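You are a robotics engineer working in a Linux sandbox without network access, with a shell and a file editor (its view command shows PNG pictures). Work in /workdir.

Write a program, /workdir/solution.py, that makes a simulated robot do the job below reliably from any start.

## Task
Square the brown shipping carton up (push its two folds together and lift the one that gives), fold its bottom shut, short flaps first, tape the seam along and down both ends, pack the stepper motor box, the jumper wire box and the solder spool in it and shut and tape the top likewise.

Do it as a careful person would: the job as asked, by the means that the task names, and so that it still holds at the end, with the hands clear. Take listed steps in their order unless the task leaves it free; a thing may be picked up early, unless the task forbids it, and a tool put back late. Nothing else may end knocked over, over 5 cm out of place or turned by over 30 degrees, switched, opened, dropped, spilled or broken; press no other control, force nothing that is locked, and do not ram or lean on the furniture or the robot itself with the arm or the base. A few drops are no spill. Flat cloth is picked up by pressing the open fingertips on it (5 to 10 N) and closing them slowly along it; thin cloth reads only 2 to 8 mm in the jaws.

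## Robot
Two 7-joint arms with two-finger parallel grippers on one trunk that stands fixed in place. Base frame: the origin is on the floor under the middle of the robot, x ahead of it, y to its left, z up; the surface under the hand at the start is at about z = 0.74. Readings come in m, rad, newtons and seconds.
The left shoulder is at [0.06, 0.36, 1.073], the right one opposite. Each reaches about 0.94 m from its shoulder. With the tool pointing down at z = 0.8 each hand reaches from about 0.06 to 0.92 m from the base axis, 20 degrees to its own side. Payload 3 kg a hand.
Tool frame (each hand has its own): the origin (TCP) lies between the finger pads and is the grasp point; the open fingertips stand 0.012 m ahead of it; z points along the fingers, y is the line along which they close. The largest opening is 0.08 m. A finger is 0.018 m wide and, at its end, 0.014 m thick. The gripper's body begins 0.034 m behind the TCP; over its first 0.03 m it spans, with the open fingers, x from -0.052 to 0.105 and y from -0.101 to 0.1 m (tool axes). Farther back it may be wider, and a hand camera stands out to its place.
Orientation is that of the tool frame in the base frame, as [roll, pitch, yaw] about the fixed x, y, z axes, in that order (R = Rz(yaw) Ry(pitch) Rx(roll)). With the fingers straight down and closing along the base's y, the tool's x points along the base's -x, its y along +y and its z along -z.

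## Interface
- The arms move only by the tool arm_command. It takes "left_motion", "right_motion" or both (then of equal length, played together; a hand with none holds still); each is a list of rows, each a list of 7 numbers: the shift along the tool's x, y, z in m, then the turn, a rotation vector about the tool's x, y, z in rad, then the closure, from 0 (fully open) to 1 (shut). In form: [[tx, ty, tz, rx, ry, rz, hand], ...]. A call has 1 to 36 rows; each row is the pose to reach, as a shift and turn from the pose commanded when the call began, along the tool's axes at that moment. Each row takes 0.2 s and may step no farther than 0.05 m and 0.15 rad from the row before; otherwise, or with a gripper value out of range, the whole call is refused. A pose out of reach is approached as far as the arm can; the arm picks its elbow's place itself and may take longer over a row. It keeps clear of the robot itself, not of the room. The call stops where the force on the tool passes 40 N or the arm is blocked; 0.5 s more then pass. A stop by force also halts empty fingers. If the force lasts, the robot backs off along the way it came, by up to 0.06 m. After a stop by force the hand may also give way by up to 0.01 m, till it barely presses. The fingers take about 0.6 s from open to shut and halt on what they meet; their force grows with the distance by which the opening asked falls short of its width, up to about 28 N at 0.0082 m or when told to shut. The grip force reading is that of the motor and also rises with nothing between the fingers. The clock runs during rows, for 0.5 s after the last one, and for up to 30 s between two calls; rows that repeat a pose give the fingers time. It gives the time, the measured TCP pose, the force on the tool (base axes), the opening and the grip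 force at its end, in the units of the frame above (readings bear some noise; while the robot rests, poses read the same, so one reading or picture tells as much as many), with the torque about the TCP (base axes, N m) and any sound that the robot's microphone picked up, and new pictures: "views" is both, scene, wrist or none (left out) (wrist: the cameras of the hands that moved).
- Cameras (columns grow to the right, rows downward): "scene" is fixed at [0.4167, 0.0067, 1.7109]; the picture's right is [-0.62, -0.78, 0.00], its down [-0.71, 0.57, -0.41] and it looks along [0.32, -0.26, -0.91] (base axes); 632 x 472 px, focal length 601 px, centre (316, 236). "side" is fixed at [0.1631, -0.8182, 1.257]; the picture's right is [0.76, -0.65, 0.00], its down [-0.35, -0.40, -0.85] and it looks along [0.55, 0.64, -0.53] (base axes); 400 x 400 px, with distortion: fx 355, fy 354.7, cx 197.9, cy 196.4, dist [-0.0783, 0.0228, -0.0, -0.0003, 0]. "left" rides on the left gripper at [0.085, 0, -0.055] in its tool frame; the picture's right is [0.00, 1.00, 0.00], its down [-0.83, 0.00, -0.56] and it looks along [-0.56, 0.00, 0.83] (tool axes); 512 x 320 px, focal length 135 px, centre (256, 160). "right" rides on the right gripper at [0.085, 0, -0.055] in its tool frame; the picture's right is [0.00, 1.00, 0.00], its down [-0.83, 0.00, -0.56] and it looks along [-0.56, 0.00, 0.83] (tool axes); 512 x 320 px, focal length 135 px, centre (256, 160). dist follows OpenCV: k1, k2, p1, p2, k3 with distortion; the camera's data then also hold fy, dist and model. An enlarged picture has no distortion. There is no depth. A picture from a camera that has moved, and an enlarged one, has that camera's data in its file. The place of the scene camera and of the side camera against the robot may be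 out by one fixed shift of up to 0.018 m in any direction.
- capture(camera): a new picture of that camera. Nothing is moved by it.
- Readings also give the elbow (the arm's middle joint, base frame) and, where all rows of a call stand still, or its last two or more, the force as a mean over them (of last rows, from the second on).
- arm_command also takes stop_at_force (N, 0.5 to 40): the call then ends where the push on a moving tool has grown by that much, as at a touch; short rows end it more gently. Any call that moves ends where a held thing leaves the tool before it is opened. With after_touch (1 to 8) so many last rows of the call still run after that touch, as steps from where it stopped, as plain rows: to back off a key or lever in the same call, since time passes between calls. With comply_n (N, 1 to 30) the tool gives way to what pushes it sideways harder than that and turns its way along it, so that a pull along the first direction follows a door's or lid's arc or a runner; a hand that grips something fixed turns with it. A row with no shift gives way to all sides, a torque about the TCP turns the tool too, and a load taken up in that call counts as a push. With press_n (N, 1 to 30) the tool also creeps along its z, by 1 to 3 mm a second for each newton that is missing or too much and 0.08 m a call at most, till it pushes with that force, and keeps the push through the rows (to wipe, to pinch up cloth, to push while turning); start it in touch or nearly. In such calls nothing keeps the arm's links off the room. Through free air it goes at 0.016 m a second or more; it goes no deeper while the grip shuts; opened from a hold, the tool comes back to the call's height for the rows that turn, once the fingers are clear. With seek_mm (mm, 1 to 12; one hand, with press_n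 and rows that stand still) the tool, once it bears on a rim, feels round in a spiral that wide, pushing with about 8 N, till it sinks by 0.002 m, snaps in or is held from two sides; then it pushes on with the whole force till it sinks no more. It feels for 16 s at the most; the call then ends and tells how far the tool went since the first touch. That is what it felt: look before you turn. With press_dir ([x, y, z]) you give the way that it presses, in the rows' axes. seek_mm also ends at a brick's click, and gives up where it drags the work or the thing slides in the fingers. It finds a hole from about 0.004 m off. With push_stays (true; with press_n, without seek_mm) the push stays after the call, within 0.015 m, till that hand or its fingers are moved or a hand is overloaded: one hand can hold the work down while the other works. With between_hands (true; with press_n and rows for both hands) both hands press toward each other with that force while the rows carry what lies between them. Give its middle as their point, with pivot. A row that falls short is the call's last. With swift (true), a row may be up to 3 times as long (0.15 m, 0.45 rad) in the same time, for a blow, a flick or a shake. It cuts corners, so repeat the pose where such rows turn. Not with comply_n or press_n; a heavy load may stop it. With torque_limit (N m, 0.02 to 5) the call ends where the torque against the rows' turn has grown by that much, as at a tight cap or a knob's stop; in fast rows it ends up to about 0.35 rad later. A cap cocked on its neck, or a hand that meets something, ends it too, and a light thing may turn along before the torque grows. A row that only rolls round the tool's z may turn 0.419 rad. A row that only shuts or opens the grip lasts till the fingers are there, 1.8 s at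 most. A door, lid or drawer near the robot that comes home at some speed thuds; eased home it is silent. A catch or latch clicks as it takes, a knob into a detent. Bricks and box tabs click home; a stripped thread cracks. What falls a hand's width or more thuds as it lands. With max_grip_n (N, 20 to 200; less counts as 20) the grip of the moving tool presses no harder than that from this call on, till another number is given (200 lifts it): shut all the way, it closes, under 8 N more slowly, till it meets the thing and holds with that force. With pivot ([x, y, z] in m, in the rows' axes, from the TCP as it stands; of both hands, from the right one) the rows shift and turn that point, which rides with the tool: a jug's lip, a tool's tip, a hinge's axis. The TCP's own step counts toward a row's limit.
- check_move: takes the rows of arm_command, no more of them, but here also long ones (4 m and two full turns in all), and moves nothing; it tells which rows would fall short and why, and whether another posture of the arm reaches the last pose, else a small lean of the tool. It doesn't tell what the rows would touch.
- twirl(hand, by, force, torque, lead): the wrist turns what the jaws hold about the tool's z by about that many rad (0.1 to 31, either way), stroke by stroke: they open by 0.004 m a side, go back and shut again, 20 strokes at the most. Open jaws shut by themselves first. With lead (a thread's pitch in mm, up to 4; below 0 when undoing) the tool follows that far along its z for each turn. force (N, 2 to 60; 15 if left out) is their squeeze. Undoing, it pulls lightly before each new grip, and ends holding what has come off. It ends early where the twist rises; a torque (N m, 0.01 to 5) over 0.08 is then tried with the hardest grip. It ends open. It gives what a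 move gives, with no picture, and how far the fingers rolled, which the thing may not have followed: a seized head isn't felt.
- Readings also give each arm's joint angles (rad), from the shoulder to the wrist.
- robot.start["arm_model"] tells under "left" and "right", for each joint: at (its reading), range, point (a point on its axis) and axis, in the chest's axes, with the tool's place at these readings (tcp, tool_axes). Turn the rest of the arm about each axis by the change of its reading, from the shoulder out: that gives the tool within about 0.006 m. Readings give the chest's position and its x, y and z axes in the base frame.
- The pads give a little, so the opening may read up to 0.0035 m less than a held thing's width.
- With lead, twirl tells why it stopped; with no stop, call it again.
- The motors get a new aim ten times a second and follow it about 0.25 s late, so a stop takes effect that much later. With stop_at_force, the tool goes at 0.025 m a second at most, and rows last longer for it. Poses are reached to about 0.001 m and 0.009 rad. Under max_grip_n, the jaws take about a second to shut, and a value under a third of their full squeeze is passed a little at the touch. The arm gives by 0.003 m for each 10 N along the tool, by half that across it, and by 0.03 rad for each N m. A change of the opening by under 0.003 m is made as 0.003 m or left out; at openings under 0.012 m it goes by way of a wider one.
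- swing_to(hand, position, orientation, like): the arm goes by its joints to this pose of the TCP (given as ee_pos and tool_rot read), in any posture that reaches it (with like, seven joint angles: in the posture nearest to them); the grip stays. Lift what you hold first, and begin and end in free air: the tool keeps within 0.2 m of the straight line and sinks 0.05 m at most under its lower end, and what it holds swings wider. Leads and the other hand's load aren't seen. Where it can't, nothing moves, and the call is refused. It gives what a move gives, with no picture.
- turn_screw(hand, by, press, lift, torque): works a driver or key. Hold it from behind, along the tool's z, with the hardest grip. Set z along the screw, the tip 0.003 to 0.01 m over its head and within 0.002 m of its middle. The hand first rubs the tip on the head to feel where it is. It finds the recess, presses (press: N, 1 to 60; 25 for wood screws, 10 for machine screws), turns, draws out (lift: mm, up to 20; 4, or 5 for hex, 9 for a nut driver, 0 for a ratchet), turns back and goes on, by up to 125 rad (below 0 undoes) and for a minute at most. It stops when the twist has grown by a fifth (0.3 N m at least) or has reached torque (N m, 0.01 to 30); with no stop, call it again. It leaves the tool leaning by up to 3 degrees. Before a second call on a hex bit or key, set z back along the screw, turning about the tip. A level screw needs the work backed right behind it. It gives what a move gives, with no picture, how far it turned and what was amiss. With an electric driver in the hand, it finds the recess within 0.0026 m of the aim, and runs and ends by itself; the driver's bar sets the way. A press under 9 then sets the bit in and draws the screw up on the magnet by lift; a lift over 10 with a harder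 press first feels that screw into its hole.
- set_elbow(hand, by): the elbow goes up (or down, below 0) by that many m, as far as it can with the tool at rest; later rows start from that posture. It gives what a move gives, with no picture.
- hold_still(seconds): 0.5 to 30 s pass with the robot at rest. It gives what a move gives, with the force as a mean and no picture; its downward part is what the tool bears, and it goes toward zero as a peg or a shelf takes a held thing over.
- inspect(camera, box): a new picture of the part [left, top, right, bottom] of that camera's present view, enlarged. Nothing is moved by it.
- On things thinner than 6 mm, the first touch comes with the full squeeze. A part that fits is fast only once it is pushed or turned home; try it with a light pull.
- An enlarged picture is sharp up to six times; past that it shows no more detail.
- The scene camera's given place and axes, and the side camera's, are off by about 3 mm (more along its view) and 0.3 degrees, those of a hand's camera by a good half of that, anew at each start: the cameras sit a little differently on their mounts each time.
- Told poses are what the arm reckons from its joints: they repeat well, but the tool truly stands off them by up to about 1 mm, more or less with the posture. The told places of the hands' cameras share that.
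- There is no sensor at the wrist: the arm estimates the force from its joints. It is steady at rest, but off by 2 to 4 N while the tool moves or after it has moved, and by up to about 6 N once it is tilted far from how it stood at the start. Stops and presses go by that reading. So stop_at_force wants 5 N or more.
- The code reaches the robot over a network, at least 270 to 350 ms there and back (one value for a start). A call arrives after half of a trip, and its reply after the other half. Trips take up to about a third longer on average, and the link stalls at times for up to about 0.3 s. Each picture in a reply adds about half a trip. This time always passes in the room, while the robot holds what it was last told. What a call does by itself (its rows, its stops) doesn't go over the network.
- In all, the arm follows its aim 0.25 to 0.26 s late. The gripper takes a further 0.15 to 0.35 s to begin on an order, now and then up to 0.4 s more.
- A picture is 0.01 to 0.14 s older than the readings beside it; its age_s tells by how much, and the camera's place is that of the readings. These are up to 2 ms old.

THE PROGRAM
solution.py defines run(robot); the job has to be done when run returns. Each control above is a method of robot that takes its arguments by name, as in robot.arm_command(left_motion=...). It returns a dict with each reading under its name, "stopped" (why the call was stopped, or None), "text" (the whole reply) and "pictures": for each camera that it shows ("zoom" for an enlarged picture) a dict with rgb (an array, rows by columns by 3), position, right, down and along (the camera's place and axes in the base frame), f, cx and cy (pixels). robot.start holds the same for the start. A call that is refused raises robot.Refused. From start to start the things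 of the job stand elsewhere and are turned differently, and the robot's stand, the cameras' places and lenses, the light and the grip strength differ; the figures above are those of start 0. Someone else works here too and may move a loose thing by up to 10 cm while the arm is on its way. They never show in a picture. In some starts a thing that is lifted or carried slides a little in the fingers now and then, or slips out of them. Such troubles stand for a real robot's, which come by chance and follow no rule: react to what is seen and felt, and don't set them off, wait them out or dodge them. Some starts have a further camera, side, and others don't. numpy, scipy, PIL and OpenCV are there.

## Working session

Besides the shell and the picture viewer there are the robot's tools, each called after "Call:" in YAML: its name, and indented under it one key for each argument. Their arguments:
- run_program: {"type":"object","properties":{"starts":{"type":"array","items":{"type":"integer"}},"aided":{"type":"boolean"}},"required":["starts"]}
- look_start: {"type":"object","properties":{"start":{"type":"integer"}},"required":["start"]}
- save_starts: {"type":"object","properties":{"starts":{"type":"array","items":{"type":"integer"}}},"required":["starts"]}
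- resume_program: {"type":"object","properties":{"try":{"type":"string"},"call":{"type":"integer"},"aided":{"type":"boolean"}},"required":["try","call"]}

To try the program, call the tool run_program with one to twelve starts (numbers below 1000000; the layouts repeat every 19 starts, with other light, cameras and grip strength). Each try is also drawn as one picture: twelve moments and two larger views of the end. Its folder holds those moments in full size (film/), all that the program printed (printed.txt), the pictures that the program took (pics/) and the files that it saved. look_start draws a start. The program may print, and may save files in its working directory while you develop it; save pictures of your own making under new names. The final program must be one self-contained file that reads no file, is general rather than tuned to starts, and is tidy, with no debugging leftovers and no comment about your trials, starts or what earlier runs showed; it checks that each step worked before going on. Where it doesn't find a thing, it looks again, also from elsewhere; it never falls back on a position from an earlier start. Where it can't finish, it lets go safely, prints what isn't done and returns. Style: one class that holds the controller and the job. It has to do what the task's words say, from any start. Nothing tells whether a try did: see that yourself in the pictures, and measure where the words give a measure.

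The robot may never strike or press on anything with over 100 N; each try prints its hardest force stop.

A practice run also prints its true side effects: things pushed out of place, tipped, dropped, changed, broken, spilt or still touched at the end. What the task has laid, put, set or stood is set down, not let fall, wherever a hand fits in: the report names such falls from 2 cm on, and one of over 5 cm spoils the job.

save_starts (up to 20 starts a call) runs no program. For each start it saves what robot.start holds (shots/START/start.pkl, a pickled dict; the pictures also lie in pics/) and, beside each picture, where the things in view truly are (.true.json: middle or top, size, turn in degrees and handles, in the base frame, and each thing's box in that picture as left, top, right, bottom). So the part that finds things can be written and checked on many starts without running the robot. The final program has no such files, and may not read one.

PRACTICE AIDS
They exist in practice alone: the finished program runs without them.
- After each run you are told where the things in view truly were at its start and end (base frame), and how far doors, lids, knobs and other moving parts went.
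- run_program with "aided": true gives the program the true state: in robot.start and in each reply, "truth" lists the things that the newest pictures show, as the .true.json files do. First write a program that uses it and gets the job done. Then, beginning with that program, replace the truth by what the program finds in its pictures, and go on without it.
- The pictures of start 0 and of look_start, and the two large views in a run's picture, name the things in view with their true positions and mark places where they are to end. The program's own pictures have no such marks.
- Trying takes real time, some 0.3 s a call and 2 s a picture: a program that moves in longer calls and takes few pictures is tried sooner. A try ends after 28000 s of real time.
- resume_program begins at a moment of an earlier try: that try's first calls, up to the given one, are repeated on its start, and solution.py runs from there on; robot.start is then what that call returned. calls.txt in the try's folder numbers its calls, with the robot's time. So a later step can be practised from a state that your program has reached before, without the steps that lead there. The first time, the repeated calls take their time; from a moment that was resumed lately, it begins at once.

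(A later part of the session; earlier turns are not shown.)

Call:
run_program:
  starts: [1,12,14,19,21,22,24,25,26,27]
  aided: true

```text
start 1: the program ran to its end; ended at 791 s after 437 calls; force stops 0; side effects: none; picture: runs/074_start1/film.png
truly, at the start (base frame, m): stepper motor box middle [0.751, -0.094, 0.764], turned 139.0 degrees; brown shipping carton inside top [0.529, -0.103, 0.818], turned 160.0 degrees; jumper wire box middle [0.696, 0.024, 0.755], turned 73.0 degrees; solder spool middle [0.505, 0.133, 0.755], turned -120.0 degrees; brown shipping carton left top flap middle [0.518, -0.237, 0.748], turned to 0.0 degrees (shut 90.0, open 0.0); brown shipping carton front top flap middle [0.484, -0.229, 0.742], turned to 0.0 degrees (shut 90.0, open 0.0); brown shipping carton left wall middle [0.547, -0.157, 0.748], turned to 2.0 degrees (shut 90.0, open 0.0); brown shipping carton back top flap middle [0.343, -0.178, 0.751], turned to 0.0 degrees (shut 90.0, open 0.0); brown shipping carton back bottom flap middle [0.402, -0.011, 0.751], turned to 0.0 degrees (shut 90.0, open 0.0); brown shipping carton front bottom flap middle [0.543, -0.061, 0.742], turned to 0.0 degrees (shut 90.0, open 0.0); brown shipping carton right top flap middle [0.311, -0.163, 0.744], turned to -0.0 degrees (shut 90.0, open 0.0); brown shipping carton left bottom flap middle [0.575, -0.077, 0.748], turned to 0.0 degrees (shut 90.0, open 0.0); brown shipping carton back wall middle [0.372, -0.095, 0.751], turned to 178.0 degrees (shut 90.0, open 0.0); red tape gun middle [0.636, -0.584, 0.769], turned 12.0 degrees; purple resistor block middle [0.612, 0.468, 0.765], turned -90.0 degrees; brown shipping carton right bottom flap middle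 [0.368, -0.003, 0.744], turned to -0.0 degrees (shut 90.0, open 0.0)
truly, at the end (base frame, m): brown shipping carton middle [0.544, 0.028, 0.792], turned 22.0 degrees; stepper motor box middle [0.588, -0.071, 0.798], turned 112.0 degrees; brown shipping carton inside top [0.573, -0.043, 0.748], turned 22.0 degrees; jumper wire box middle [0.571, -0.038, 0.759], turned -159.0 degrees; solder spool middle [0.565, -0.013, 0.789], turned -114.0 degrees; brown shipping carton left top flap middle [0.506, -0.068, 0.837], turned to 93.8 degrees (shut 90.0, open 0.0); brown shipping carton front top flap middle [0.558, -0.008, 0.843], turned to 90.4 degrees (shut 90.0, open 0.0); brown shipping carton back top flap middle [0.593, -0.077, 0.843], turned to 90.4 degrees (shut 90.0, open 0.0); brown shipping carton left wall middle [0.472, -0.084, 0.792], turned to 87.4 degrees (shut 90.0, open 0.0); brown shipping carton back wall middle [0.607, -0.112, 0.792], turned to 92.6 degrees (shut 90.0, open 0.0); brown shipping carton right top flap middle [0.645, -0.016, 0.835], turned to 95.5 degrees (shut 90.0, open 0.0); purple resistor block middle [0.612, 0.468, 0.765], turned -90.0 degrees; brown shipping carton left bottom flap middle [0.506, -0.068, 0.747], turned to 91.3 degrees (shut 90.0, open 0.0); brown shipping carton front bottom flap middle [0.558, -0.008, 0.742], turned to 90.1 degrees (shut 90.0, open 0.0); transistor block middle [0.612, 0.52, 0.766], turned -90.0 degrees; blue resistor block middle [0.682, 0.468, 0.765], turned -90.0 degrees
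truly, parts that move: brown shipping carton left top flap turns from 90 (shut) to 0 (open) degrees: 0 at the start, 0 to 157.5 on the way, 93.8 at the end; brown shipping carton front top flap turns from 90 (shut) to 0 (open) degrees: 0 at the start, -110.6 to 90.4 on the way, 90.4 at the end; brown shipping carton left wall turns from 90 (shut) to 0 (open) degrees: 2 at the start, 2 to 131.9 on the way, 87.4 at the end; brown shipping carton back top flap turns from 90 (shut) to 0 (open) degrees: 0 at the start, -109.8 to 90.5 on the way, 90.4 at the end; brown shipping carton back bottom flap turns from 90 (shut) to 0 (open) degrees: 0 at the start, 0 to 90.5 on the way, 90.1 at the end; brown shipping carton front bottom flap turns from 90 (shut) to 0 (open) degrees: 0 at the start, 0 to 90.5 on the way, 90.1 at the end; brown shipping carton right top flap turns from 90 (shut) to 0 (open) degrees: -0 at the start, -0.1 to 160.3 on the way, 95.5 at the end; brown shipping carton left bottom flap turns from 90 (shut) to 0 (open) degrees: 0 at the start, 0 to 161.1 on the way, 91.3 at the end

start 12: the program ran to its end; ended at 1039 s after 583 calls; force stops 0; side effects: none; picture: runs/074_start12/film.png
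truly, at the start (base frame, m): stepper motor box middle [0.558, -0.126, 0.764], turned -50.0 degrees; brown shipping carton inside top [0.625, -0.247, 0.818], turned -155.0 degrees; jumper wire box middle [0.604, 0.088, 0.755], turned -10.0 degrees; solder spool middle [0.702, -0.045, 0.755], turned 175.0 degrees; brown shipping carton back top flap middle [0.544, -0.431, 0.751], turned to 0.0 degrees (shut 90.0, open 0.0); brown shipping carton back wall middle [0.507, -0.35, 0.751], turned to 178.0 degrees (shut 90.0, open 0.0); brown shipping carton front top flap middle [0.681, -0.368, 0.742], turned to 0.0 degrees (shut 90.0, open 0.0); brown shipping carton left top flap middle [0.711, -0.35, 0.748], turned to 0.0 degrees (shut 90.0, open 0.0); brown shipping carton left wall middle [0.676, -0.273, 0.748], turned to 2.0 degrees (shut 90.0, open 0.0); brown shipping carton back bottom flap middle [0.47, -0.27, 0.751], turned to 0.0 degrees (shut 90.0, open 0.0); brown shipping carton right bottom flap middle [0.44, -0.288, 0.744], turned to -0.0 degrees (shut 90.0, open 0.0); brown shipping carton front bottom flap middle [0.607, -0.207, 0.742], turned to 0.0 degrees (shut 90.0, open 0.0); brown shipping carton left bottom flap middle [0.64, -0.196, 0.748], turned to 0.0 degrees (shut 90.0, open 0.0); red tape gun middle [0.611, -0.648, 0.769], turned -11.0 degrees; leaflet middle [0.926, -0.257, 0.873], turned -93.0 degrees; purple resistor block middle [0.662, 0.368, 0.765], turned -90.0 degrees
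truly, at the end (base frame, m): brown shipping carton middle [0.549, 0.031, 0.792], turned 22.0 degrees; stepper motor box middle [0.594, -0.069, 0.798], turned 22.0 degrees; brown shipping carton inside top [0.578, -0.041, 0.748], turned 22.0 degrees; jumper wire box middle [0.58, -0.035, 0.759], turned 22.0 degrees; solder spool middle [0.57, -0.01, 0.789], turned -136.0 degrees; brown shipping carton left top flap middle [0.512, -0.065, 0.837], turned to 93.3 degrees (shut 90.0, open 0.0); brown shipping carton front top flap middle [0.564, -0.005, 0.843], turned to 90.4 degrees (shut 90.0, open 0.0); brown shipping carton back top flap middle [0.598, -0.074, 0.843], turned to 90.4 degrees (shut 90.0, open 0.0); brown shipping carton left wall middle [0.477, -0.081, 0.792], turned to 87.5 degrees (shut 90.0, open 0.0); purple resistor block middle [0.662, 0.368, 0.765], turned -90.0 degrees; brown shipping carton back wall middle [0.612, -0.11, 0.792], turned to 92.5 degrees (shut 90.0, open 0.0); brown shipping carton right top flap middle [0.65, -0.014, 0.835], turned to 95.9 degrees (shut 90.0, open 0.0); transistor block middle [0.662, 0.42, 0.766], turned -90.0 degrees; brown shipping carton left bottom flap middle [0.512, -0.065, 0.747], turned to 92.1 degrees (shut 90.0, open 0.0); blue resistor block middle [0.732, 0.368, 0.765], turned -90.0 degrees; brown shipping carton front bottom flap middle [0.564, -0.005, 0.742], turned to 90.1 degrees (shut 90.0, open 0.0)
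truly, parts that move: brown shipping carton back top flap turns from 90 (shut) to 0 (open) degrees: 0 at the start, -109 to 90.4 on the way, 90.4 at the end; brown shipping carton back wall turns from 90 (shut) to 0 (open) degrees: 178 at the start, 49.1 to 178 on the way, 92.5 at the end; brown shipping carton front top flap turns from 90 (shut) to 0 (open) degrees: 0 at the start, -110 to 90.4 on the way, 90.4 at the end; brown shipping carton left top flap turns from 90 (shut) to 0 (open) degrees: 0 at the start, 0 to 156.6 on the way, 93.3 at the end; brown shipping carton left wall turns from 90 (shut) to 0 (open) degrees: 2 at the start, 2 to 130.9 on the way, 87.5 at the end; brown shipping carton back bottom flap turns from 90 (shut) to 0 (open) degrees: 0 at the start, 0 to 90.4 on the way, 90.1 at the end; brown shipping carton right bottom flap turns from 90 (shut) to 0 (open) degrees: -0 at the start, -0 to 156 on the way, 90.1 at the end; brown shipping carton front bottom flap turns from 90 (shut) to 0 (open) degrees: 0 at the start, 0 to 90.4 on the way, 90.1 at the end

start 14: the program ran to its end; ended at 854 s after 474 calls; force stops 0; side effects: none; picture: runs/074_start14/film.png
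truly, at the start (base frame, m): brown shipping carton middle [0.579, -0.296, 0.742], turned -138.0 degrees; stepper motor box middle [0.578, -0.057, 0.764], turned 132.0 degrees; brown shipping carton inside top [0.549, -0.263, 0.818], turned -138.0 degrees; jumper wire box middle [0.704, 0.034, 0.755], turned -46.0 degrees; solder spool middle [0.488, -0.085, 0.755], turned -142.0 degrees; brown shipping carton back wall middle [0.467, -0.396, 0.751], turned to 178.0 degrees (shut 90.0, open 0.0); brown shipping carton back top flap middle [0.526, -0.462, 0.751], turned to 0.0 degrees (shut 90.0, open 0.0); brown shipping carton front top flap middle [0.638, -0.363, 0.742], turned to 0.0 degrees (shut 90.0, open 0.0); brown shipping carton left wall middle [0.605, -0.273, 0.748], turned to 2.0 degrees (shut 90.0, open 0.0); brown shipping carton back bottom flap middle [0.408, -0.329, 0.751], turned to 0.0 degrees (shut 90.0, open 0.0); brown shipping carton left top flap middle [0.662, -0.336, 0.748], turned to 0.0 degrees (shut 90.0, open 0.0); brown shipping carton right bottom flap middle [0.384, -0.355, 0.744], turned to -0.0 degrees (shut 90.0, open 0.0); brown shipping carton front bottom flap middle [0.52, -0.23, 0.742], turned to 0.0 degrees (shut 90.0, open 0.0); brown shipping carton left bottom flap middle [0.549, -0.209, 0.748], turned to 0.0 degrees (shut 90.0, open 0.0); red tape gun middle [0.64, -0.638, 0.769], turned 27.0 degrees
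truly, at the end (base frame, m): brown shipping carton middle [0.549, 0.037, 0.792], turned 23.0 degrees; stepper motor box middle [0.595, -0.056, 0.798], turned 114.0 degrees; brown shipping carton inside top [0.578, -0.034, 0.748], turned 23.0 degrees; jumper wire box middle [0.58, -0.021, 0.759], turned -157.0 degrees; solder spool middle [0.571, 0.002, 0.789], turned -110.0 degrees; brown shipping carton front top flap middle [0.563, 0.002, 0.843], turned to 90.4 degrees (shut 90.0, open 0.0); brown shipping carton left top flap middle [0.512, -0.06, 0.837], turned to 93.4 degrees (shut 90.0, open 0.0); purple resistor block middle [0.612, 0.368, 0.765], turned -90.0 degrees; brown shipping carton back top flap middle [0.599, -0.067, 0.843], turned to 90.4 degrees (shut 90.0, open 0.0); brown shipping carton left wall middle [0.478, -0.076, 0.792], turned to 87.4 degrees (shut 90.0, open 0.0); transistor block middle [0.612, 0.42, 0.766], turned -90.0 degrees; brown shipping carton back wall middle [0.613, -0.102, 0.792], turned to 92.6 degrees (shut 90.0, open 0.0); blue resistor block middle [0.682, 0.368, 0.765], turned -90.0 degrees; brown shipping carton right top flap middle [0.65, -0.006, 0.835], turned to 96.0 degrees (shut 90.0, open 0.0); block holder middle [0.647, 0.42, 0.748], turned -90.0 degrees; capacitor block middle [0.682, 0.42, 0.766], turned -90.0 degrees
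truly, parts that move: brown shipping carton back wall turns from 90 (shut) to 0 (open) degrees: 178 at the start, 48.7 to 178 on the way, 92.6 at the end; brown shipping carton back top flap turns from 90 (shut) to 0 (open) degrees: 0 at the start, -109.9 to 90.5 on the way, 90.4 at the end; brown shipping carton front top flap turns from 90 (shut) to 0 (open) degrees: 0 at the start, -109.9 to 90.4 on the way, 90.4 at the end; brown shipping carton left wall turns from 90 (shut) to 0 (open) degrees: 2 at the start, 2 to 131.3 on the way, 87.4 at the end; brown shipping carton back bottom flap turns from 90 (shut) to 0 (open) degrees: 0 at the start, 0 to 90.6 on the way, 90 at the end; brown shipping carton left top flap turns from 90 (shut) to 0 (open) degrees: 0 at the start, 0 to 156.9 on the way, 93.4 at the end; brown shipping carton right bottom flap turns from 90 (shut) to 0 (open) degrees: -0 at the start, -0 to 167.6 on the way, 93.7 at the end; brown shipping carton front bottom flap turns from 90 (shut) to 0 (open) degrees: 0 at the start, -0.3 to 90.4 on the way, 90 at the end

start 19: the program ran to its end; ended at 1429 s after 702 calls; force stops 1, the hardest at 40 N; side effects: none; picture: runs/074_start19/film.png
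truly, at the start (base frame, m): stepper motor box middle [0.596, -0.104, 0.764], turned 104.0 degrees; brown shipping carton inside top [0.626, -0.296, 0.818], turned -155.0 degrees; jumper wire box middle [0.719, 0.111, 0.755], turned -30.0 degrees; solder spool middle [0.747, -0.013, 0.755], turned 143.0 degrees; brown shipping carton back bottom flap middle [0.471, -0.318, 0.751], turned to 0.0 degrees (shut 90.0, open 0.0); brown shipping carton right bottom flap middle [0.441, -0.337, 0.744], turned to -0.0 degrees (shut 90.0, open 0.0); brown shipping carton back wall middle [0.508, -0.399, 0.751], turned to 178.0 degrees (shut 90.0, open 0.0); brown shipping carton back top flap middle [0.545, -0.48, 0.751], turned to 0.0 degrees (shut 90.0, open 0.0); brown shipping carton front bottom flap middle [0.607, -0.256, 0.742], turned to 0.0 degrees (shut 90.0, open 0.0); brown shipping carton left bottom flap middle [0.641, -0.245, 0.748], turned to 0.0 degrees (shut 90.0, open 0.0); brown shipping carton left wall middle [0.676, -0.322, 0.748], turned to 2.0 degrees (shut 90.0, open 0.0); brown shipping carton front top flap middle [0.681, -0.417, 0.742], turned to 0.0 degrees (shut 90.0, open 0.0); brown shipping carton left top flap middle [0.712, -0.399, 0.748], turned to 0.0 degrees (shut 90.0, open 0.0)
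truly, at the end (base frame, m): brown shipping carton middle [0.582, -0.013, 0.866], turned 176.0 degrees; stepper motor box middle [0.74, 0.069, 0.764], turned -45.0 degrees; brown shipping carton inside top [0.577, -0.089, 0.911], turned 176.0 degrees; jumper wire box middle [0.779, 0.2, 0.755], turned -90.0 degrees; solder spool middle [0.681, 0.21, 0.755], turned -72.0 degrees; brown shipping carton right wall middle [0.462, -0.081, 0.866], turned to 87.5 degrees (shut 90.0, open 0.0); brown shipping carton right bottom flap middle [0.5, -0.085, 0.909], turned to 96.4 degrees (shut 90.0, open 0.0); red tape gun middle [0.378, -0.033, 0.827], turned -169.0 degrees; brown shipping carton front bottom flap middle [0.58, -0.051, 0.917], turned to 90.4 degrees (shut 90.0, open 0.0); brown shipping carton right top flap middle [0.462, -0.081, 0.782], turned to -0.1 degrees (shut 90.0, open 0.0); brown shipping carton back bottom flap middle [0.568, -0.127, 0.917], turned to 90.5 degrees (shut 90.0, open 0.0); brown shipping carton back wall middle [0.566, -0.165, 0.866], turned to 92.5 degrees (shut 90.0, open 0.0); brown shipping carton left bottom flap middle [0.648, -0.092, 0.911], turned to 93.9 degrees (shut 90.0, open 0.0); brown shipping carton front top flap middle [0.582, -0.013, 0.778], turned to 0.0 degrees (shut 90.0, open 0.0); brown shipping carton back top flap middle [0.566, -0.164, 0.778], turned to 1.6 degrees (shut 90.0, open 0.0); brown shipping carton left wall middle [0.686, -0.097, 0.866], turned to 87.5 degrees (shut 90.0, open 0.0)
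truly, parts that move: brown shipping carton back bottom flap turns from 90 (shut) to 0 (open) degrees: 0 at the start, 0 to 90.6 on the way, 90.5 at the end; brown shipping carton right bottom flap turns from 90 (shut) to 0 (open) degrees: -0 at the start, -0 to 161.7 on the way, 96.4 at the end; brown shipping carton back wall turns from 90 (shut) to 0 (open) degrees: 178 at the start, 48.6 to 178 on the way, 92.5 at the end; brown shipping carton back top flap turns from 90 (shut) to 0 (open) degrees: 0 at the start, 0 to 2.3 on the way, 1.6 at the end; brown shipping carton front bottom flap turns from 90 (shut) to 0 (open) degrees: 0 at the start, 0 to 90.5 on the way, 90.4 at the end; brown shipping carton left bottom flap turns from 90 (shut) to 0 (open) degrees: 0 at the start, -0.1 to 156.4 on the way, 93.9 at the end; brown shipping carton left wall turns from 90 (shut) to 0 (open) degrees: 2 at the start, 2 to 131.4 on the way, 87.5 at the end; brown shipping carton front top flap turns from 90 (shut) to 0 (open) degrees: 0 at the start, 0 to 1.3 on the way, 0 at the end

start 21: the program ran to its end; ended at 798 s after 456 calls; force stops 0; side effects: none; picture: runs/074_start21/film.png
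truly, at the start (base frame, m): brown shipping carton middle [0.562, -0.084, 0.742], turned -93.0 degrees; stepper motor box middle [0.848, -0.01, 0.764], turned 120.0 degrees; brown shipping carton inside top [0.518, -0.081, 0.818], turned -93.0 degrees; jumper wire box middle [0.636, 0.107, 0.755], turned 81.0 degrees; solder spool middle [0.813, 0.094, 0.755], turned 71.0 degrees; brown shipping carton back wall middle [0.553, -0.234, 0.751], turned to 178.0 degrees (shut 90.0, open 0.0); brown shipping carton back bottom flap middle [0.465, -0.228, 0.751], turned to 0.0 degrees (shut 90.0, open 0.0); brown shipping carton right wall middle [0.551, -0.269, 0.744], turned to 2.0 degrees (shut 90.0, open 0.0); brown shipping carton right bottom flap middle [0.467, -0.264, 0.744], turned to -0.0 degrees (shut 90.0, open 0.0); purple resistor block middle [0.712, 0.418, 0.765], turned -90.0 degrees; brown shipping carton back top flap middle [0.642, -0.239, 0.751], turned to 0.0 degrees (shut 90.0, open 0.0); brown shipping carton right top flap middle [0.636, -0.274, 0.744], turned to -0.0 degrees (shut 90.0, open 0.0); brown shipping carton front bottom flap middle [0.473, -0.079, 0.742], turned to 0.0 degrees (shut 90.0, open 0.0); blue resistor block middle [0.782, 0.418, 0.765], turned -90.0 degrees; brown shipping carton left wall middle [0.564, -0.049, 0.748], turned to 2.0 degrees (shut 90.0, open 0.0); brown shipping carton left bottom flap middle [0.479, -0.044, 0.748], turned to 0.0 degrees (shut 90.0, open 0.0)
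truly, at the end (base frame, m): brown shipping carton middle [0.548, 0.029, 0.792], turned 22.0 degrees; stepper motor box middle [0.593, -0.068, 0.798], turned -158.0 degrees; brown shipping carton inside top [0.576, -0.042, 0.748], turned 22.0 degrees; jumper wire box middle [0.58, -0.035, 0.759], turned 22.0 degrees; solder spool middle [0.57, -0.012, 0.789], turned -167.0 degrees; brown shipping carton left top flap middle [0.51, -0.067, 0.837], turned to 93.1 degrees (shut 90.0, open 0.0); brown shipping carton front top flap middle [0.562, -0.006, 0.843], turned to 90.4 degrees (shut 90.0, open 0.0); brown shipping carton back top flap middle [0.597, -0.075, 0.843], turned to 90.5 degrees (shut 90.0, open 0.0); brown shipping carton left wall middle [0.476, -0.083, 0.792], turned to 87.5 degrees (shut 90.0, open 0.0); brown shipping carton back wall middle [0.611, -0.111, 0.792], turned to 92.5 degrees (shut 90.0, open 0.0); brown shipping carton right top flap middle [0.649, -0.015, 0.835], turned to 96.8 degrees (shut 90.0, open 0.0); brown shipping carton left bottom flap middle [0.51, -0.067, 0.746], turned to 89.9 degrees (shut 90.0, open 0.0); brown shipping carton front bottom flap middle [0.562, -0.006, 0.742], turned to 90.1 degrees (shut 90.0, open 0.0); purple resistor block middle [0.712, 0.418, 0.765], turned -90.0 degrees; brown shipping carton right wall middle [0.683, 0.001, 0.792], turned to 87.5 degrees (shut 90.0, open 0.0); brown shipping carton back bottom flap middle [0.597, -0.075, 0.742], turned to 90.1 degrees (shut 90.0, open 0.0)
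truly, parts that move: brown shipping carton back wall turns from 90 (shut) to 0 (open) degrees: 178 at the start, 48.4 to 178 on the way, 92.5 at the end; brown shipping carton back bottom flap turns from 90 (shut) to 0 (open) degrees: 0 at the start, 0 to 90.5 on the way, 90.1 at the end; brown shipping carton right wall turns from 90 (shut) to 0 (open) degrees: 2 at the start, 2 to 131.6 on the way, 87.5 at the end; brown shipping carton right bottom flap turns from 90 (shut) to 0 (open) degrees: -0 at the start, -0 to 161.2 on the way, 92.9 at the end; brown shipping carton back top flap turns from 90 (shut) to 0 (open) degrees: 0 at the start, -110 to 90.5 on the way, 90.5 at the end; brown shipping carton right top flap turns from 90 (shut) to 0 (open) degrees: -0 at the start, -0 to 162.3 on the way, 96.8 at the end; brown shipping carton front bottom flap turns from 90 (shut) to 0 (open) degrees: 0 at the start, 0 to 90.5 on the way, 90.1 at the end; brown shipping carton left wall turns from 90 (shut) to 0 (open) degrees: 2 at the start, 2 to 131.6 on the way, 87.5 at the end

start 22: the program ran to its end; ended at 781 s after 448 calls; force stops 0; side effects: none; picture: runs/074_start22/film.png
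truly, at the start (base frame, m): brown shipping carton middle [0.566, -0.167, 0.742], turned -85.0 degrees; stepper motor box middle [0.548, 0.081, 0.764], turned -117.0 degrees; brown shipping carton inside top [0.521, -0.17, 0.818], turned -85.0 degrees; jumper wire box middle [0.809, 0.116, 0.755], turned 179.0 degrees; solder spool middle [0.715, -0.063, 0.755], turned 126.0 degrees; brown shipping carton back wall middle [0.578, -0.316, 0.751], turned to 178.0 degrees (shut 90.0, open 0.0); brown shipping carton back top flap middle [0.666, -0.309, 0.751], turned to 0.0 degrees (shut 90.0, open 0.0); brown shipping carton right wall middle [0.581, -0.351, 0.744], turned to 2.0 degrees (shut 90.0, open 0.0); brown shipping carton back bottom flap middle [0.489, -0.323, 0.751], turned to 0.0 degrees (shut 90.0, open 0.0); brown shipping carton right top flap middle [0.665, -0.344, 0.744], turned to -0.0 degrees (shut 90.0, open 0.0); brown shipping carton right bottom flap middle [0.496, -0.358, 0.744], turned to -0.0 degrees (shut 90.0, open 0.0); brown shipping carton front top flap middle [0.654, -0.159, 0.742], turned to 0.0 degrees (shut 90.0, open 0.0); brown shipping carton left wall middle [0.563, -0.132, 0.748], turned to 2.0 degrees (shut 90.0, open 0.0); brown shipping carton front bottom flap middle [0.477, -0.174, 0.742], turned to 0.0 degrees (shut 90.0, open 0.0); brown shipping carton left top flap middle [0.648, -0.125, 0.748], turned to 0.0 degrees (shut 90.0, open 0.0); brown shipping carton left bottom flap middle [0.478, -0.138, 0.748], turned to 0.0 degrees (shut 90.0, open 0.0)
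truly, at the end (base frame, m): brown shipping carton middle [0.55, 0.032, 0.792], turned 21.0 degrees; stepper motor box middle [0.592, -0.062, 0.798], turned -159.0 degrees; brown shipping carton inside top [0.577, -0.04, 0.748], turned 21.0 degrees; jumper wire box middle [0.581, -0.029, 0.759], turned -159.0 degrees; solder spool middle [0.571, -0.005, 0.789], turned -156.0 degrees; brown shipping carton left top flap middle [0.511, -0.063, 0.837], turned to 92.6 degrees (shut 90.0, open 0.0); brown shipping carton front top flap middle [0.564, -0.004, 0.843], turned to 90.4 degrees (shut 90.0, open 0.0); purple resistor block middle [0.612, 0.368, 0.765], turned -90.0 degrees; brown shipping carton back top flap middle [0.597, -0.074, 0.843], turned to 90.4 degrees (shut 90.0, open 0.0); brown shipping carton left wall middle [0.476, -0.078, 0.792], turned to 87.4 degrees (shut 90.0, open 0.0); transistor block middle [0.612, 0.42, 0.766], turned -90.0 degrees; brown shipping carton back wall middle [0.61, -0.11, 0.792], turned to 92.6 degrees (shut 90.0, open 0.0); blue resistor block middle [0.682, 0.368, 0.765], turned -90.0 degrees; brown shipping carton right top flap middle [0.65, -0.014, 0.835], turned to 97.0 degrees (shut 90.0, open 0.0); block holder middle [0.647, 0.42, 0.748], turned -90.0 degrees; capacitor block middle [0.682, 0.42, 0.766], turned -90.0 degrees
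truly, parts that move: brown shipping carton back wall turns from 90 (shut) to 0 (open) degrees: 178 at the start, 48.6 to 178 on the way, 92.6 at the end; brown shipping carton back top flap turns from 90 (shut) to 0 (open) degrees: 0 at the start, -109.5 to 90.5 on the way, 90.4 at the end; brown shipping carton right wall turns from 90 (shut) to 0 (open) degrees: 2 at the start, 2 to 131.4 on the way, 87.4 at the end; brown shipping carton back bottom flap turns from 90 (shut) to 0 (open) degrees: 0 at the start, -0.9 to 90.4 on the way, 90.1 at the end; brown shipping carton right top flap turns from 90 (shut) to 0 (open) degrees: -0 at the start, -0 to 162.7 on the way, 97 at the end; brown shipping carton right bottom flap turns from 90 (shut) to 0 (open) degrees: -0 at the start, -0 to 160.9 on the way, 92.7 at the end; brown shipping carton front top flap turns from 90 (shut) to 0 (open) degrees: 0 at the start, -109.9 to 90.4 on the way, 90.4 at the end; brown shipping carton left wall turns from 90 (shut) to 0 (open) degrees: 2 at the start, 2 to 131.4 on the way, 87.4 at the end

start 24: the program ran to its end; ended at 773 s after 424 calls; force stops 0; side effects: none; picture: runs/074_start24/film.png
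truly, at the start (base frame, m): stepper motor box middle [0.75, 0.02, 0.764], turned 157.0 degrees; brown shipping carton inside top [0.559, -0.215, 0.818], turned -156.0 degrees; jumper wire box middle [0.768, -0.096, 0.755], turned -114.0 degrees; solder spool middle [0.522, -0.012, 0.755], turned 28.0 degrees; brown shipping carton back wall middle [0.44, -0.316, 0.751], turned to 178.0 degrees (shut 90.0, open 0.0); brown shipping carton back top flap middle [0.476, -0.397, 0.751], turned to 0.0 degrees (shut 90.0, open 0.0); brown shipping carton left wall middle [0.609, -0.241, 0.748], turned to 2.0 degrees (shut 90.0, open 0.0); brown shipping carton front top flap middle [0.613, -0.337, 0.742], turned to 0.0 degrees (shut 90.0, open 0.0); brown shipping carton left top flap middle [0.643, -0.319, 0.748], turned to 0.0 degrees (shut 90.0, open 0.0); brown shipping carton back bottom flap middle [0.404, -0.235, 0.751], turned to 0.0 degrees (shut 90.0, open 0.0); brown shipping carton front bottom flap middle [0.541, -0.174, 0.742], turned to 0.0 degrees (shut 90.0, open 0.0); brown shipping carton left bottom flap middle [0.574, -0.164, 0.748], turned to 0.0 degrees (shut 90.0, open 0.0); brown shipping carton right bottom flap middle [0.373, -0.253, 0.744], turned to -0.0 degrees (shut 90.0, open 0.0); purple resistor block middle [0.612, 0.368, 0.765], turned -90.0 degrees; leaflet middle [0.936, -0.33, 0.873], turned -90.0 degrees
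truly, at the end (base frame, m): brown shipping carton middle [0.551, 0.029, 0.792], turned 21.0 degrees; stepper motor box middle [0.595, -0.071, 0.797], turned -69.0 degrees; brown shipping carton inside top [0.579, -0.043, 0.748], turned 21.0 degrees; jumper wire box middle [0.582, -0.036, 0.759], turned 21.0 degrees; solder spool middle [0.572, -0.012, 0.788], turned 25.0 degrees; brown shipping carton left top flap middle [0.512, -0.067, 0.837], turned to 93.0 degrees (shut 90.0, open 0.0); brown shipping carton front top flap middle [0.565, -0.007, 0.843], turned to 90.4 degrees (shut 90.0, open 0.0); purple resistor block middle [0.612, 0.368, 0.765], turned -90.0 degrees; brown shipping carton back top flap middle [0.598, -0.077, 0.843], turned to 90.5 degrees (shut 90.0, open 0.0); brown shipping carton left wall middle [0.477, -0.082, 0.792], turned to 87.5 degrees (shut 90.0, open 0.0); transistor block middle [0.612, 0.42, 0.766], turned -90.0 degrees; brown shipping carton back wall middle [0.612, -0.112, 0.792], turned to 92.5 degrees (shut 90.0, open 0.0); blue resistor block middle [0.682, 0.368, 0.765], turned -90.0 degrees; brown shipping carton right top flap middle [0.651, -0.017, 0.834], turned to 97.5 degrees (shut 90.0, open 0.0); block holder middle [0.647, 0.42, 0.748], turned -90.0 degrees; capacitor block middle [0.682, 0.42, 0.766], turned -90.0 degrees
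truly, parts that move: brown shipping carton back wall turns from 90 (shut) to 0 (open) degrees: 178 at the start, 49 to 178 on the way, 92.5 at the end; brown shipping carton back top flap turns from 90 (shut) to 0 (open) degrees: 0 at the start, -109.4 to 90.5 on the way, 90.5 at the end; brown shipping carton left wall turns from 90 (shut) to 0 (open) degrees: 2 at the start, 2 to 131 on the way, 87.5 at the end; brown shipping carton front top flap turns from 90 (shut) to 0 (open) degrees: 0 at the start, -109.9 to 90.4 on the way, 90.4 at the end; brown shipping carton left top flap turns from 90 (shut) to 0 (open) degrees: 0 at the start, 0 to 156.2 on the way, 93 at the end; brown shipping carton back bottom flap turns from 90 (shut) to 0 (open) degrees: 0 at the start, 0 to 90.5 on the way, 90 at the end; brown shipping carton front bottom flap turns from 90 (shut) to 0 (open) degrees: 0 at the start, 0 to 90.4 on the way, 90 at the end; brown shipping carton left bottom flap turns from 90 (shut) to 0 (open) degrees: 0 at the start, 0 to 157.1 on the way, 90.6 at the end

start 25: the program ran to its end; ended at 882 s after 499 calls; force stops 0; side effects: none; picture: runs/074_start25/film.png
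truly, at the start (base frame, m): brown shipping carton middle [0.522, -0.162, 0.742], turned -131.0 degrees; stepper motor box middle [0.53, 0.087, 0.764], turned 152.0 degrees; brown shipping carton inside top [0.489, -0.133, 0.818], turned -131.0 degrees; jumper wire box middle [0.748, -0.119, 0.755], turned 67.0 degrees; solder spool middle [0.74, 0.112, 0.755], turned -98.0 degrees; brown shipping carton back top flap middle [0.49, -0.334, 0.751], turned to 0.0 degrees (shut 90.0, open 0.0); red tape gun middle [0.642, -0.498, 0.769], turned 10.0 degrees; brown shipping carton front top flap middle [0.589, -0.221, 0.742], turned to 0.0 degrees (shut 90.0, open 0.0); brown shipping carton left top flap middle [0.609, -0.192, 0.748], turned to 0.0 degrees (shut 90.0, open 0.0); brown shipping carton back wall middle [0.423, -0.275, 0.751], turned to 178.0 degrees (shut 90.0, open 0.0); brown shipping carton left wall middle [0.545, -0.136, 0.748], turned to 2.0 degrees (shut 90.0, open 0.0); brown shipping carton back bottom flap middle [0.356, -0.216, 0.751], turned to 0.0 degrees (shut 90.0, open 0.0); brown shipping carton right bottom flap middle [0.336, -0.245, 0.744], turned to -0.0 degrees (shut 90.0, open 0.0); brown shipping carton front bottom flap middle [0.455, -0.104, 0.742], turned to 0.0 degrees (shut 90.0, open 0.0); brown shipping carton left bottom flap middle [0.481, -0.08, 0.748], turned to 0.0 degrees (shut 90.0, open 0.0); leaflet middle [0.925, -0.307, 0.873], turned -90.0 degrees
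truly, at the end (base frame, m): brown shipping carton middle [0.549, 0.031, 0.792], turned 22.0 degrees; stepper motor box middle [0.599, -0.067, 0.797], turned -68.0 degrees; brown shipping carton inside top [0.578, -0.04, 0.748], turned 22.0 degrees; jumper wire box middle [0.582, -0.03, 0.759], turned -158.0 degrees; solder spool middle [0.574, -0.009, 0.789], turned -119.0 degrees; brown shipping carton left top flap middle [0.512, -0.065, 0.838], turned to 92.3 degrees (shut 90.0, open 0.0); brown shipping carton front top flap middle [0.563, -0.004, 0.843], turned to 90.4 degrees (shut 90.0, open 0.0); brown shipping carton back top flap middle [0.598, -0.073, 0.843], turned to 90.5 degrees (shut 90.0, open 0.0); brown shipping carton left wall middle [0.477, -0.081, 0.792], turned to 87.4 degrees (shut 90.0, open 0.0); purple resistor block middle [0.612, 0.418, 0.765], turned -90.0 degrees; brown shipping carton back wall middle [0.613, -0.109, 0.792], turned to 92.6 degrees (shut 90.0, open 0.0); brown shipping carton right top flap middle [0.65, -0.012, 0.834], turned to 97.9 degrees (shut 90.0, open 0.0); red tape gun middle [0.643, -0.5, 0.769], turned 10.0 degrees; transistor block middle [0.612, 0.47, 0.766], turned -90.0 degrees; blue resistor block middle [0.682, 0.418, 0.765], turned -90.0 degrees; brown shipping carton left bottom flap middle [0.512, -0.065, 0.745], turned to 89.7 degrees (shut 90.0, open 0.0)
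truly, parts that move: brown shipping carton back top flap turns from 90 (shut) to 0 (open) degrees: 0 at the start, -109.9 to 90.5 on the way, 90.5 at the end; brown shipping carton front top flap turns from 90 (shut) to 0 (open) degrees: 0 at the start, -110.5 to 90.4 on the way, 90.4 at the end; brown shipping carton left top flap turns from 90 (shut) to 0 (open) degrees: 0 at the start, 0 to 155.1 on the way, 92.3 at the end; brown shipping carton back wall turns from 90 (shut) to 0 (open) degrees: 178 at the start, 48.2 to 178 on the way, 92.6 at the end; brown shipping carton left wall turns from 90 (shut) to 0 (open) degrees: 2 at the start, 2 to 131.8 on the way, 87.4 at the end; brown shipping carton back bottom flap turns from 90 (shut) to 0 (open) degrees: 0 at the start, 0 to 90.3 on the way, 90 at the end; brown shipping carton right bottom flap turns from 90 (shut) to 0 (open) degrees: -0 at the start, -0 to 161.9 on the way, 93.3 at the end; brown shipping carton front bottom flap turns from 90 (shut) to 0 (open) degrees: 0 at the start, 0 to 90.5 on the way, 90 at the end

start 26: the program ran to its end; ended at 685 s after 405 calls; force stops 0; side effects: none; picture: runs/074_start26/film.png
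truly, at the start (base frame, m): stepper motor box middle [0.702, 0.068, 0.764], turned -51.0 degrees; brown shipping carton inside top [0.697, -0.068, 0.818], turned -153.0 degrees; jumper wire box middle [0.709, 0.192, 0.755], turned 134.0 degrees; solder spool middle [0.86, 0.143, 0.755], turned 130.0 degrees; brown shipping carton right wall middle [0.552, -0.192, 0.744], turned to 2.0 degrees (shut 90.0, open 0.0); brown shipping carton back wall middle [0.583, -0.176, 0.751], turned to 178.0 degrees (shut 90.0, open 0.0); brown shipping carton right bottom flap middle [0.514, -0.116, 0.744], turned to -0.0 degrees (shut 90.0, open 0.0); brown shipping carton right top flap middle [0.59, -0.267, 0.744], turned to -0.0 degrees (shut 90.0, open 0.0); brown shipping carton back bottom flap middle [0.543, -0.096, 0.751], turned to 0.0 degrees (shut 90.0, open 0.0); brown shipping carton back top flap middle [0.623, -0.255, 0.751], turned to 0.0 degrees (shut 90.0, open 0.0); brown shipping carton front bottom flap middle [0.677, -0.029, 0.742], turned to 0.0 degrees (shut 90.0, open 0.0); brown shipping carton front top flap middle [0.757, -0.187, 0.742], turned to 0.0 degrees (shut 90.0, open 0.0); brown shipping carton left wall middle [0.748, -0.092, 0.748], turned to 2.0 degrees (shut 90.0, open 0.0); purple resistor block middle [0.662, 0.518, 0.765], turned -90.0 degrees; brown shipping carton left bottom flap middle [0.71, -0.016, 0.748], turned to 0.0 degrees (shut 90.0, open 0.0); brown shipping carton left top flap middle [0.787, -0.168, 0.748], turned to 0.0 degrees (shut 90.0, open 0.0)
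truly, at the end (base frame, m): brown shipping carton middle [0.55, 0.022, 0.792], turned 22.0 degrees; stepper motor box middle [0.594, -0.079, 0.798], turned 22.0 degrees; brown shipping carton inside top [0.578, -0.049, 0.748], turned 22.0 degrees; jumper wire box middle [0.578, -0.04, 0.759], turned -158.0 degrees; solder spool middle [0.568, -0.02, 0.789], turned -82.0 degrees; brown shipping carton left top flap middle [0.512, -0.074, 0.836], turned to 94.1 degrees (shut 90.0, open 0.0); brown shipping carton front top flap middle [0.564, -0.013, 0.843], turned to 90.4 degrees (shut 90.0, open 0.0); brown shipping carton back top flap middle [0.599, -0.083, 0.843], turned to 90.4 degrees (shut 90.0, open 0.0); brown shipping carton left wall middle [0.478, -0.09, 0.792], turned to 87.5 degrees (shut 90.0, open 0.0); brown shipping carton back wall middle [0.613, -0.118, 0.792], turned to 92.5 degrees (shut 90.0, open 0.0); brown shipping carton right top flap middle [0.651, -0.022, 0.836], turned to 95.0 degrees (shut 90.0, open 0.0); brown shipping carton left bottom flap middle [0.512, -0.074, 0.748], turned to 93.6 degrees (shut 90.0, open 0.0); brown shipping carton front bottom flap middle [0.564, -0.013, 0.742], turned to 90.1 degrees (shut 90.0, open 0.0); brown shipping carton back bottom flap middle [0.599, -0.083, 0.742], turned to 90.1 degrees (shut 90.0, open 0.0)
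truly, parts that move: brown shipping carton right wall turns from 90 (shut) to 0 (open) degrees: 2 at the start, 2 to 131.1 on the way, 87.5 at the end; brown shipping carton back wall turns from 90 (shut) to 0 (open) degrees: 178 at the start, 48.9 to 178 on the way, 92.5 at the end; brown shipping carton right bottom flap turns from 90 (shut) to 0 (open) degrees: -0 at the start, -0 to 150.6 on the way, 89.8 at the end; brown shipping carton right top flap turns from 90 (shut) to 0 (open) degrees: -0 at the start, -0.1 to 159.5 on the way, 95 at the end; brown shipping carton back bottom flap turns from 90 (shut) to 0 (open) degrees: 0 at the start, 0 to 90.4 on the way, 90.1 at the end; brown shipping carton back top flap turns from 90 (shut) to 0 (open) degrees: 0 at the start, -110 to 90.4 on the way, 90.4 at the end; brown shipping carton front bottom flap turns from 90 (shut) to 0 (open) degrees: 0 at the start, 0 to 90.5 on the way, 90.1 at the end; brown shipping carton front top flap turns from 90 (shut) to 0 (open) degrees: 0 at the start, -110.7 to 90.4 on the way, 90.4 at the end

start 27: the program ran to its end; ended at 843 s after 478 calls; force stops 0; side effects: none; picture: runs/074_start27/film.png
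truly, at the start (base frame, m): brown shipping carton middle [0.64, -0.189, 0.742], turned -118.0 degrees; stepper motor box middle [0.733, 0.19, 0.764], turned -74.0 degrees; brown shipping carton inside top [0.601, -0.167, 0.818], turned -118.0 degrees; jumper wire box middle [0.817, 0.08, 0.755], turned 177.0 degrees; solder spool middle [0.699, -0.011, 0.755], turned -34.0 degrees; brown shipping carton back wall middle [0.569, -0.321, 0.751], turned to 178.0 degrees (shut 90.0, open 0.0); brown shipping carton back top flap middle [0.647, -0.363, 0.751], turned to 0.0 degrees (shut 90.0, open 0.0); brown shipping carton right top flap middle [0.627, -0.392, 0.744], turned to -0.0 degrees (shut 90.0, open 0.0); brown shipping carton right wall middle [0.552, -0.352, 0.744], turned to 2.0 degrees (shut 90.0, open 0.0); brown shipping carton back bottom flap middle [0.491, -0.279, 0.751], turned to 0.0 degrees (shut 90.0, open 0.0); brown shipping carton right bottom flap middle [0.478, -0.311, 0.744], turned to -0.0 degrees (shut 90.0, open 0.0); brown shipping carton front top flap middle [0.718, -0.231, 0.742], turned to 0.0 degrees (shut 90.0, open 0.0); brown shipping carton left top flap middle [0.731, -0.198, 0.748], turned to 0.0 degrees (shut 90.0, open 0.0); brown shipping carton left wall middle [0.657, -0.158, 0.748], turned to 2.0 degrees (shut 90.0, open 0.0); brown shipping carton front bottom flap middle [0.562, -0.147, 0.742], turned to 0.0 degrees (shut 90.0, open 0.0); transistor block middle [0.662, 0.47, 0.766], turned -90.0 degrees
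truly, at the end (base frame, m): brown shipping carton middle [0.548, 0.037, 0.792], turned 22.0 degrees; stepper motor box middle [0.59, -0.057, 0.797], turned -157.0 degrees; brown shipping carton inside top [0.576, -0.034, 0.748], turned 22.0 degrees; jumper wire box middle [0.576, -0.024, 0.758], turned -157.0 degrees; solder spool middle [0.566, -0.002, 0.788], turned -15.0 degrees; brown shipping carton front top flap middle [0.562, 0.002, 0.843], turned to 90.4 degrees (shut 90.0, open 0.0); brown shipping carton left top flap middle [0.51, -0.059, 0.836], turned to 94.8 degrees (shut 90.0, open 0.0); brown shipping carton back top flap middle [0.596, -0.068, 0.843], turned to 90.4 degrees (shut 90.0, open 0.0); brown shipping carton left wall middle [0.475, -0.074, 0.792], turned to 87.5 degrees (shut 90.0, open 0.0); brown shipping carton back wall middle [0.61, -0.103, 0.792], turned to 92.5 degrees (shut 90.0, open 0.0); brown shipping carton right top flap middle [0.648, -0.007, 0.835], turned to 96.1 degrees (shut 90.0, open 0.0); purple resistor block middle [0.662, 0.418, 0.765], turned -90.0 degrees; brown shipping carton left bottom flap middle [0.51, -0.059, 0.745], turned to 89.7 degrees (shut 90.0, open 0.0); brown shipping carton front bottom flap middle [0.562, 0.002, 0.742], turned to 90.0 degrees (shut 90.0, open 0.0); transistor block middle [0.662, 0.47, 0.766], turned -90.0 degrees; brown shipping carton right wall middle [0.683, 0.008, 0.792], turned to 87.5 degrees (shut 90.0, open 0.0)
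truly, parts that move: brown shipping carton back wall turns from 90 (shut) to 0 (open) degrees: 178 at the start, 48.7 to 178 on the way, 92.5 at the end; brown shipping carton back top flap turns from 90 (shut) to 0 (open) degrees: 0 at the start, -110.1 to 90.5 on the way, 90.4 at the end; brown shipping carton right top flap turns from 90 (shut) to 0 (open) degrees: -0 at the start, -0 to 161.2 on the way, 96.1 at the end; brown shipping carton right wall turns from 90 (shut) to 0 (open) degrees: 2 at the start, 2 to 131.3 on the way, 87.5 at the end; brown shipping carton back bottom flap turns from 90 (shut) to 0 (open) degrees: 0 at the start, 0 to 90.3 on the way, 90 at the end; brown shipping carton right bottom flap turns from 90 (shut) to 0 (open) degrees: -0 at the start, -0 to 168.8 on the way, 95 at the end; brown shipping carton front top flap turns from 90 (shut) to 0 (open) degrees: 0 at the start, -110.1 to 90.4 on the way, 90.4 at the end; brown shipping carton left top flap turns from 90 (shut) to 0 (open) degrees: 0 at the start, 0 to 159.3 on the way, 94.8 at the end
```

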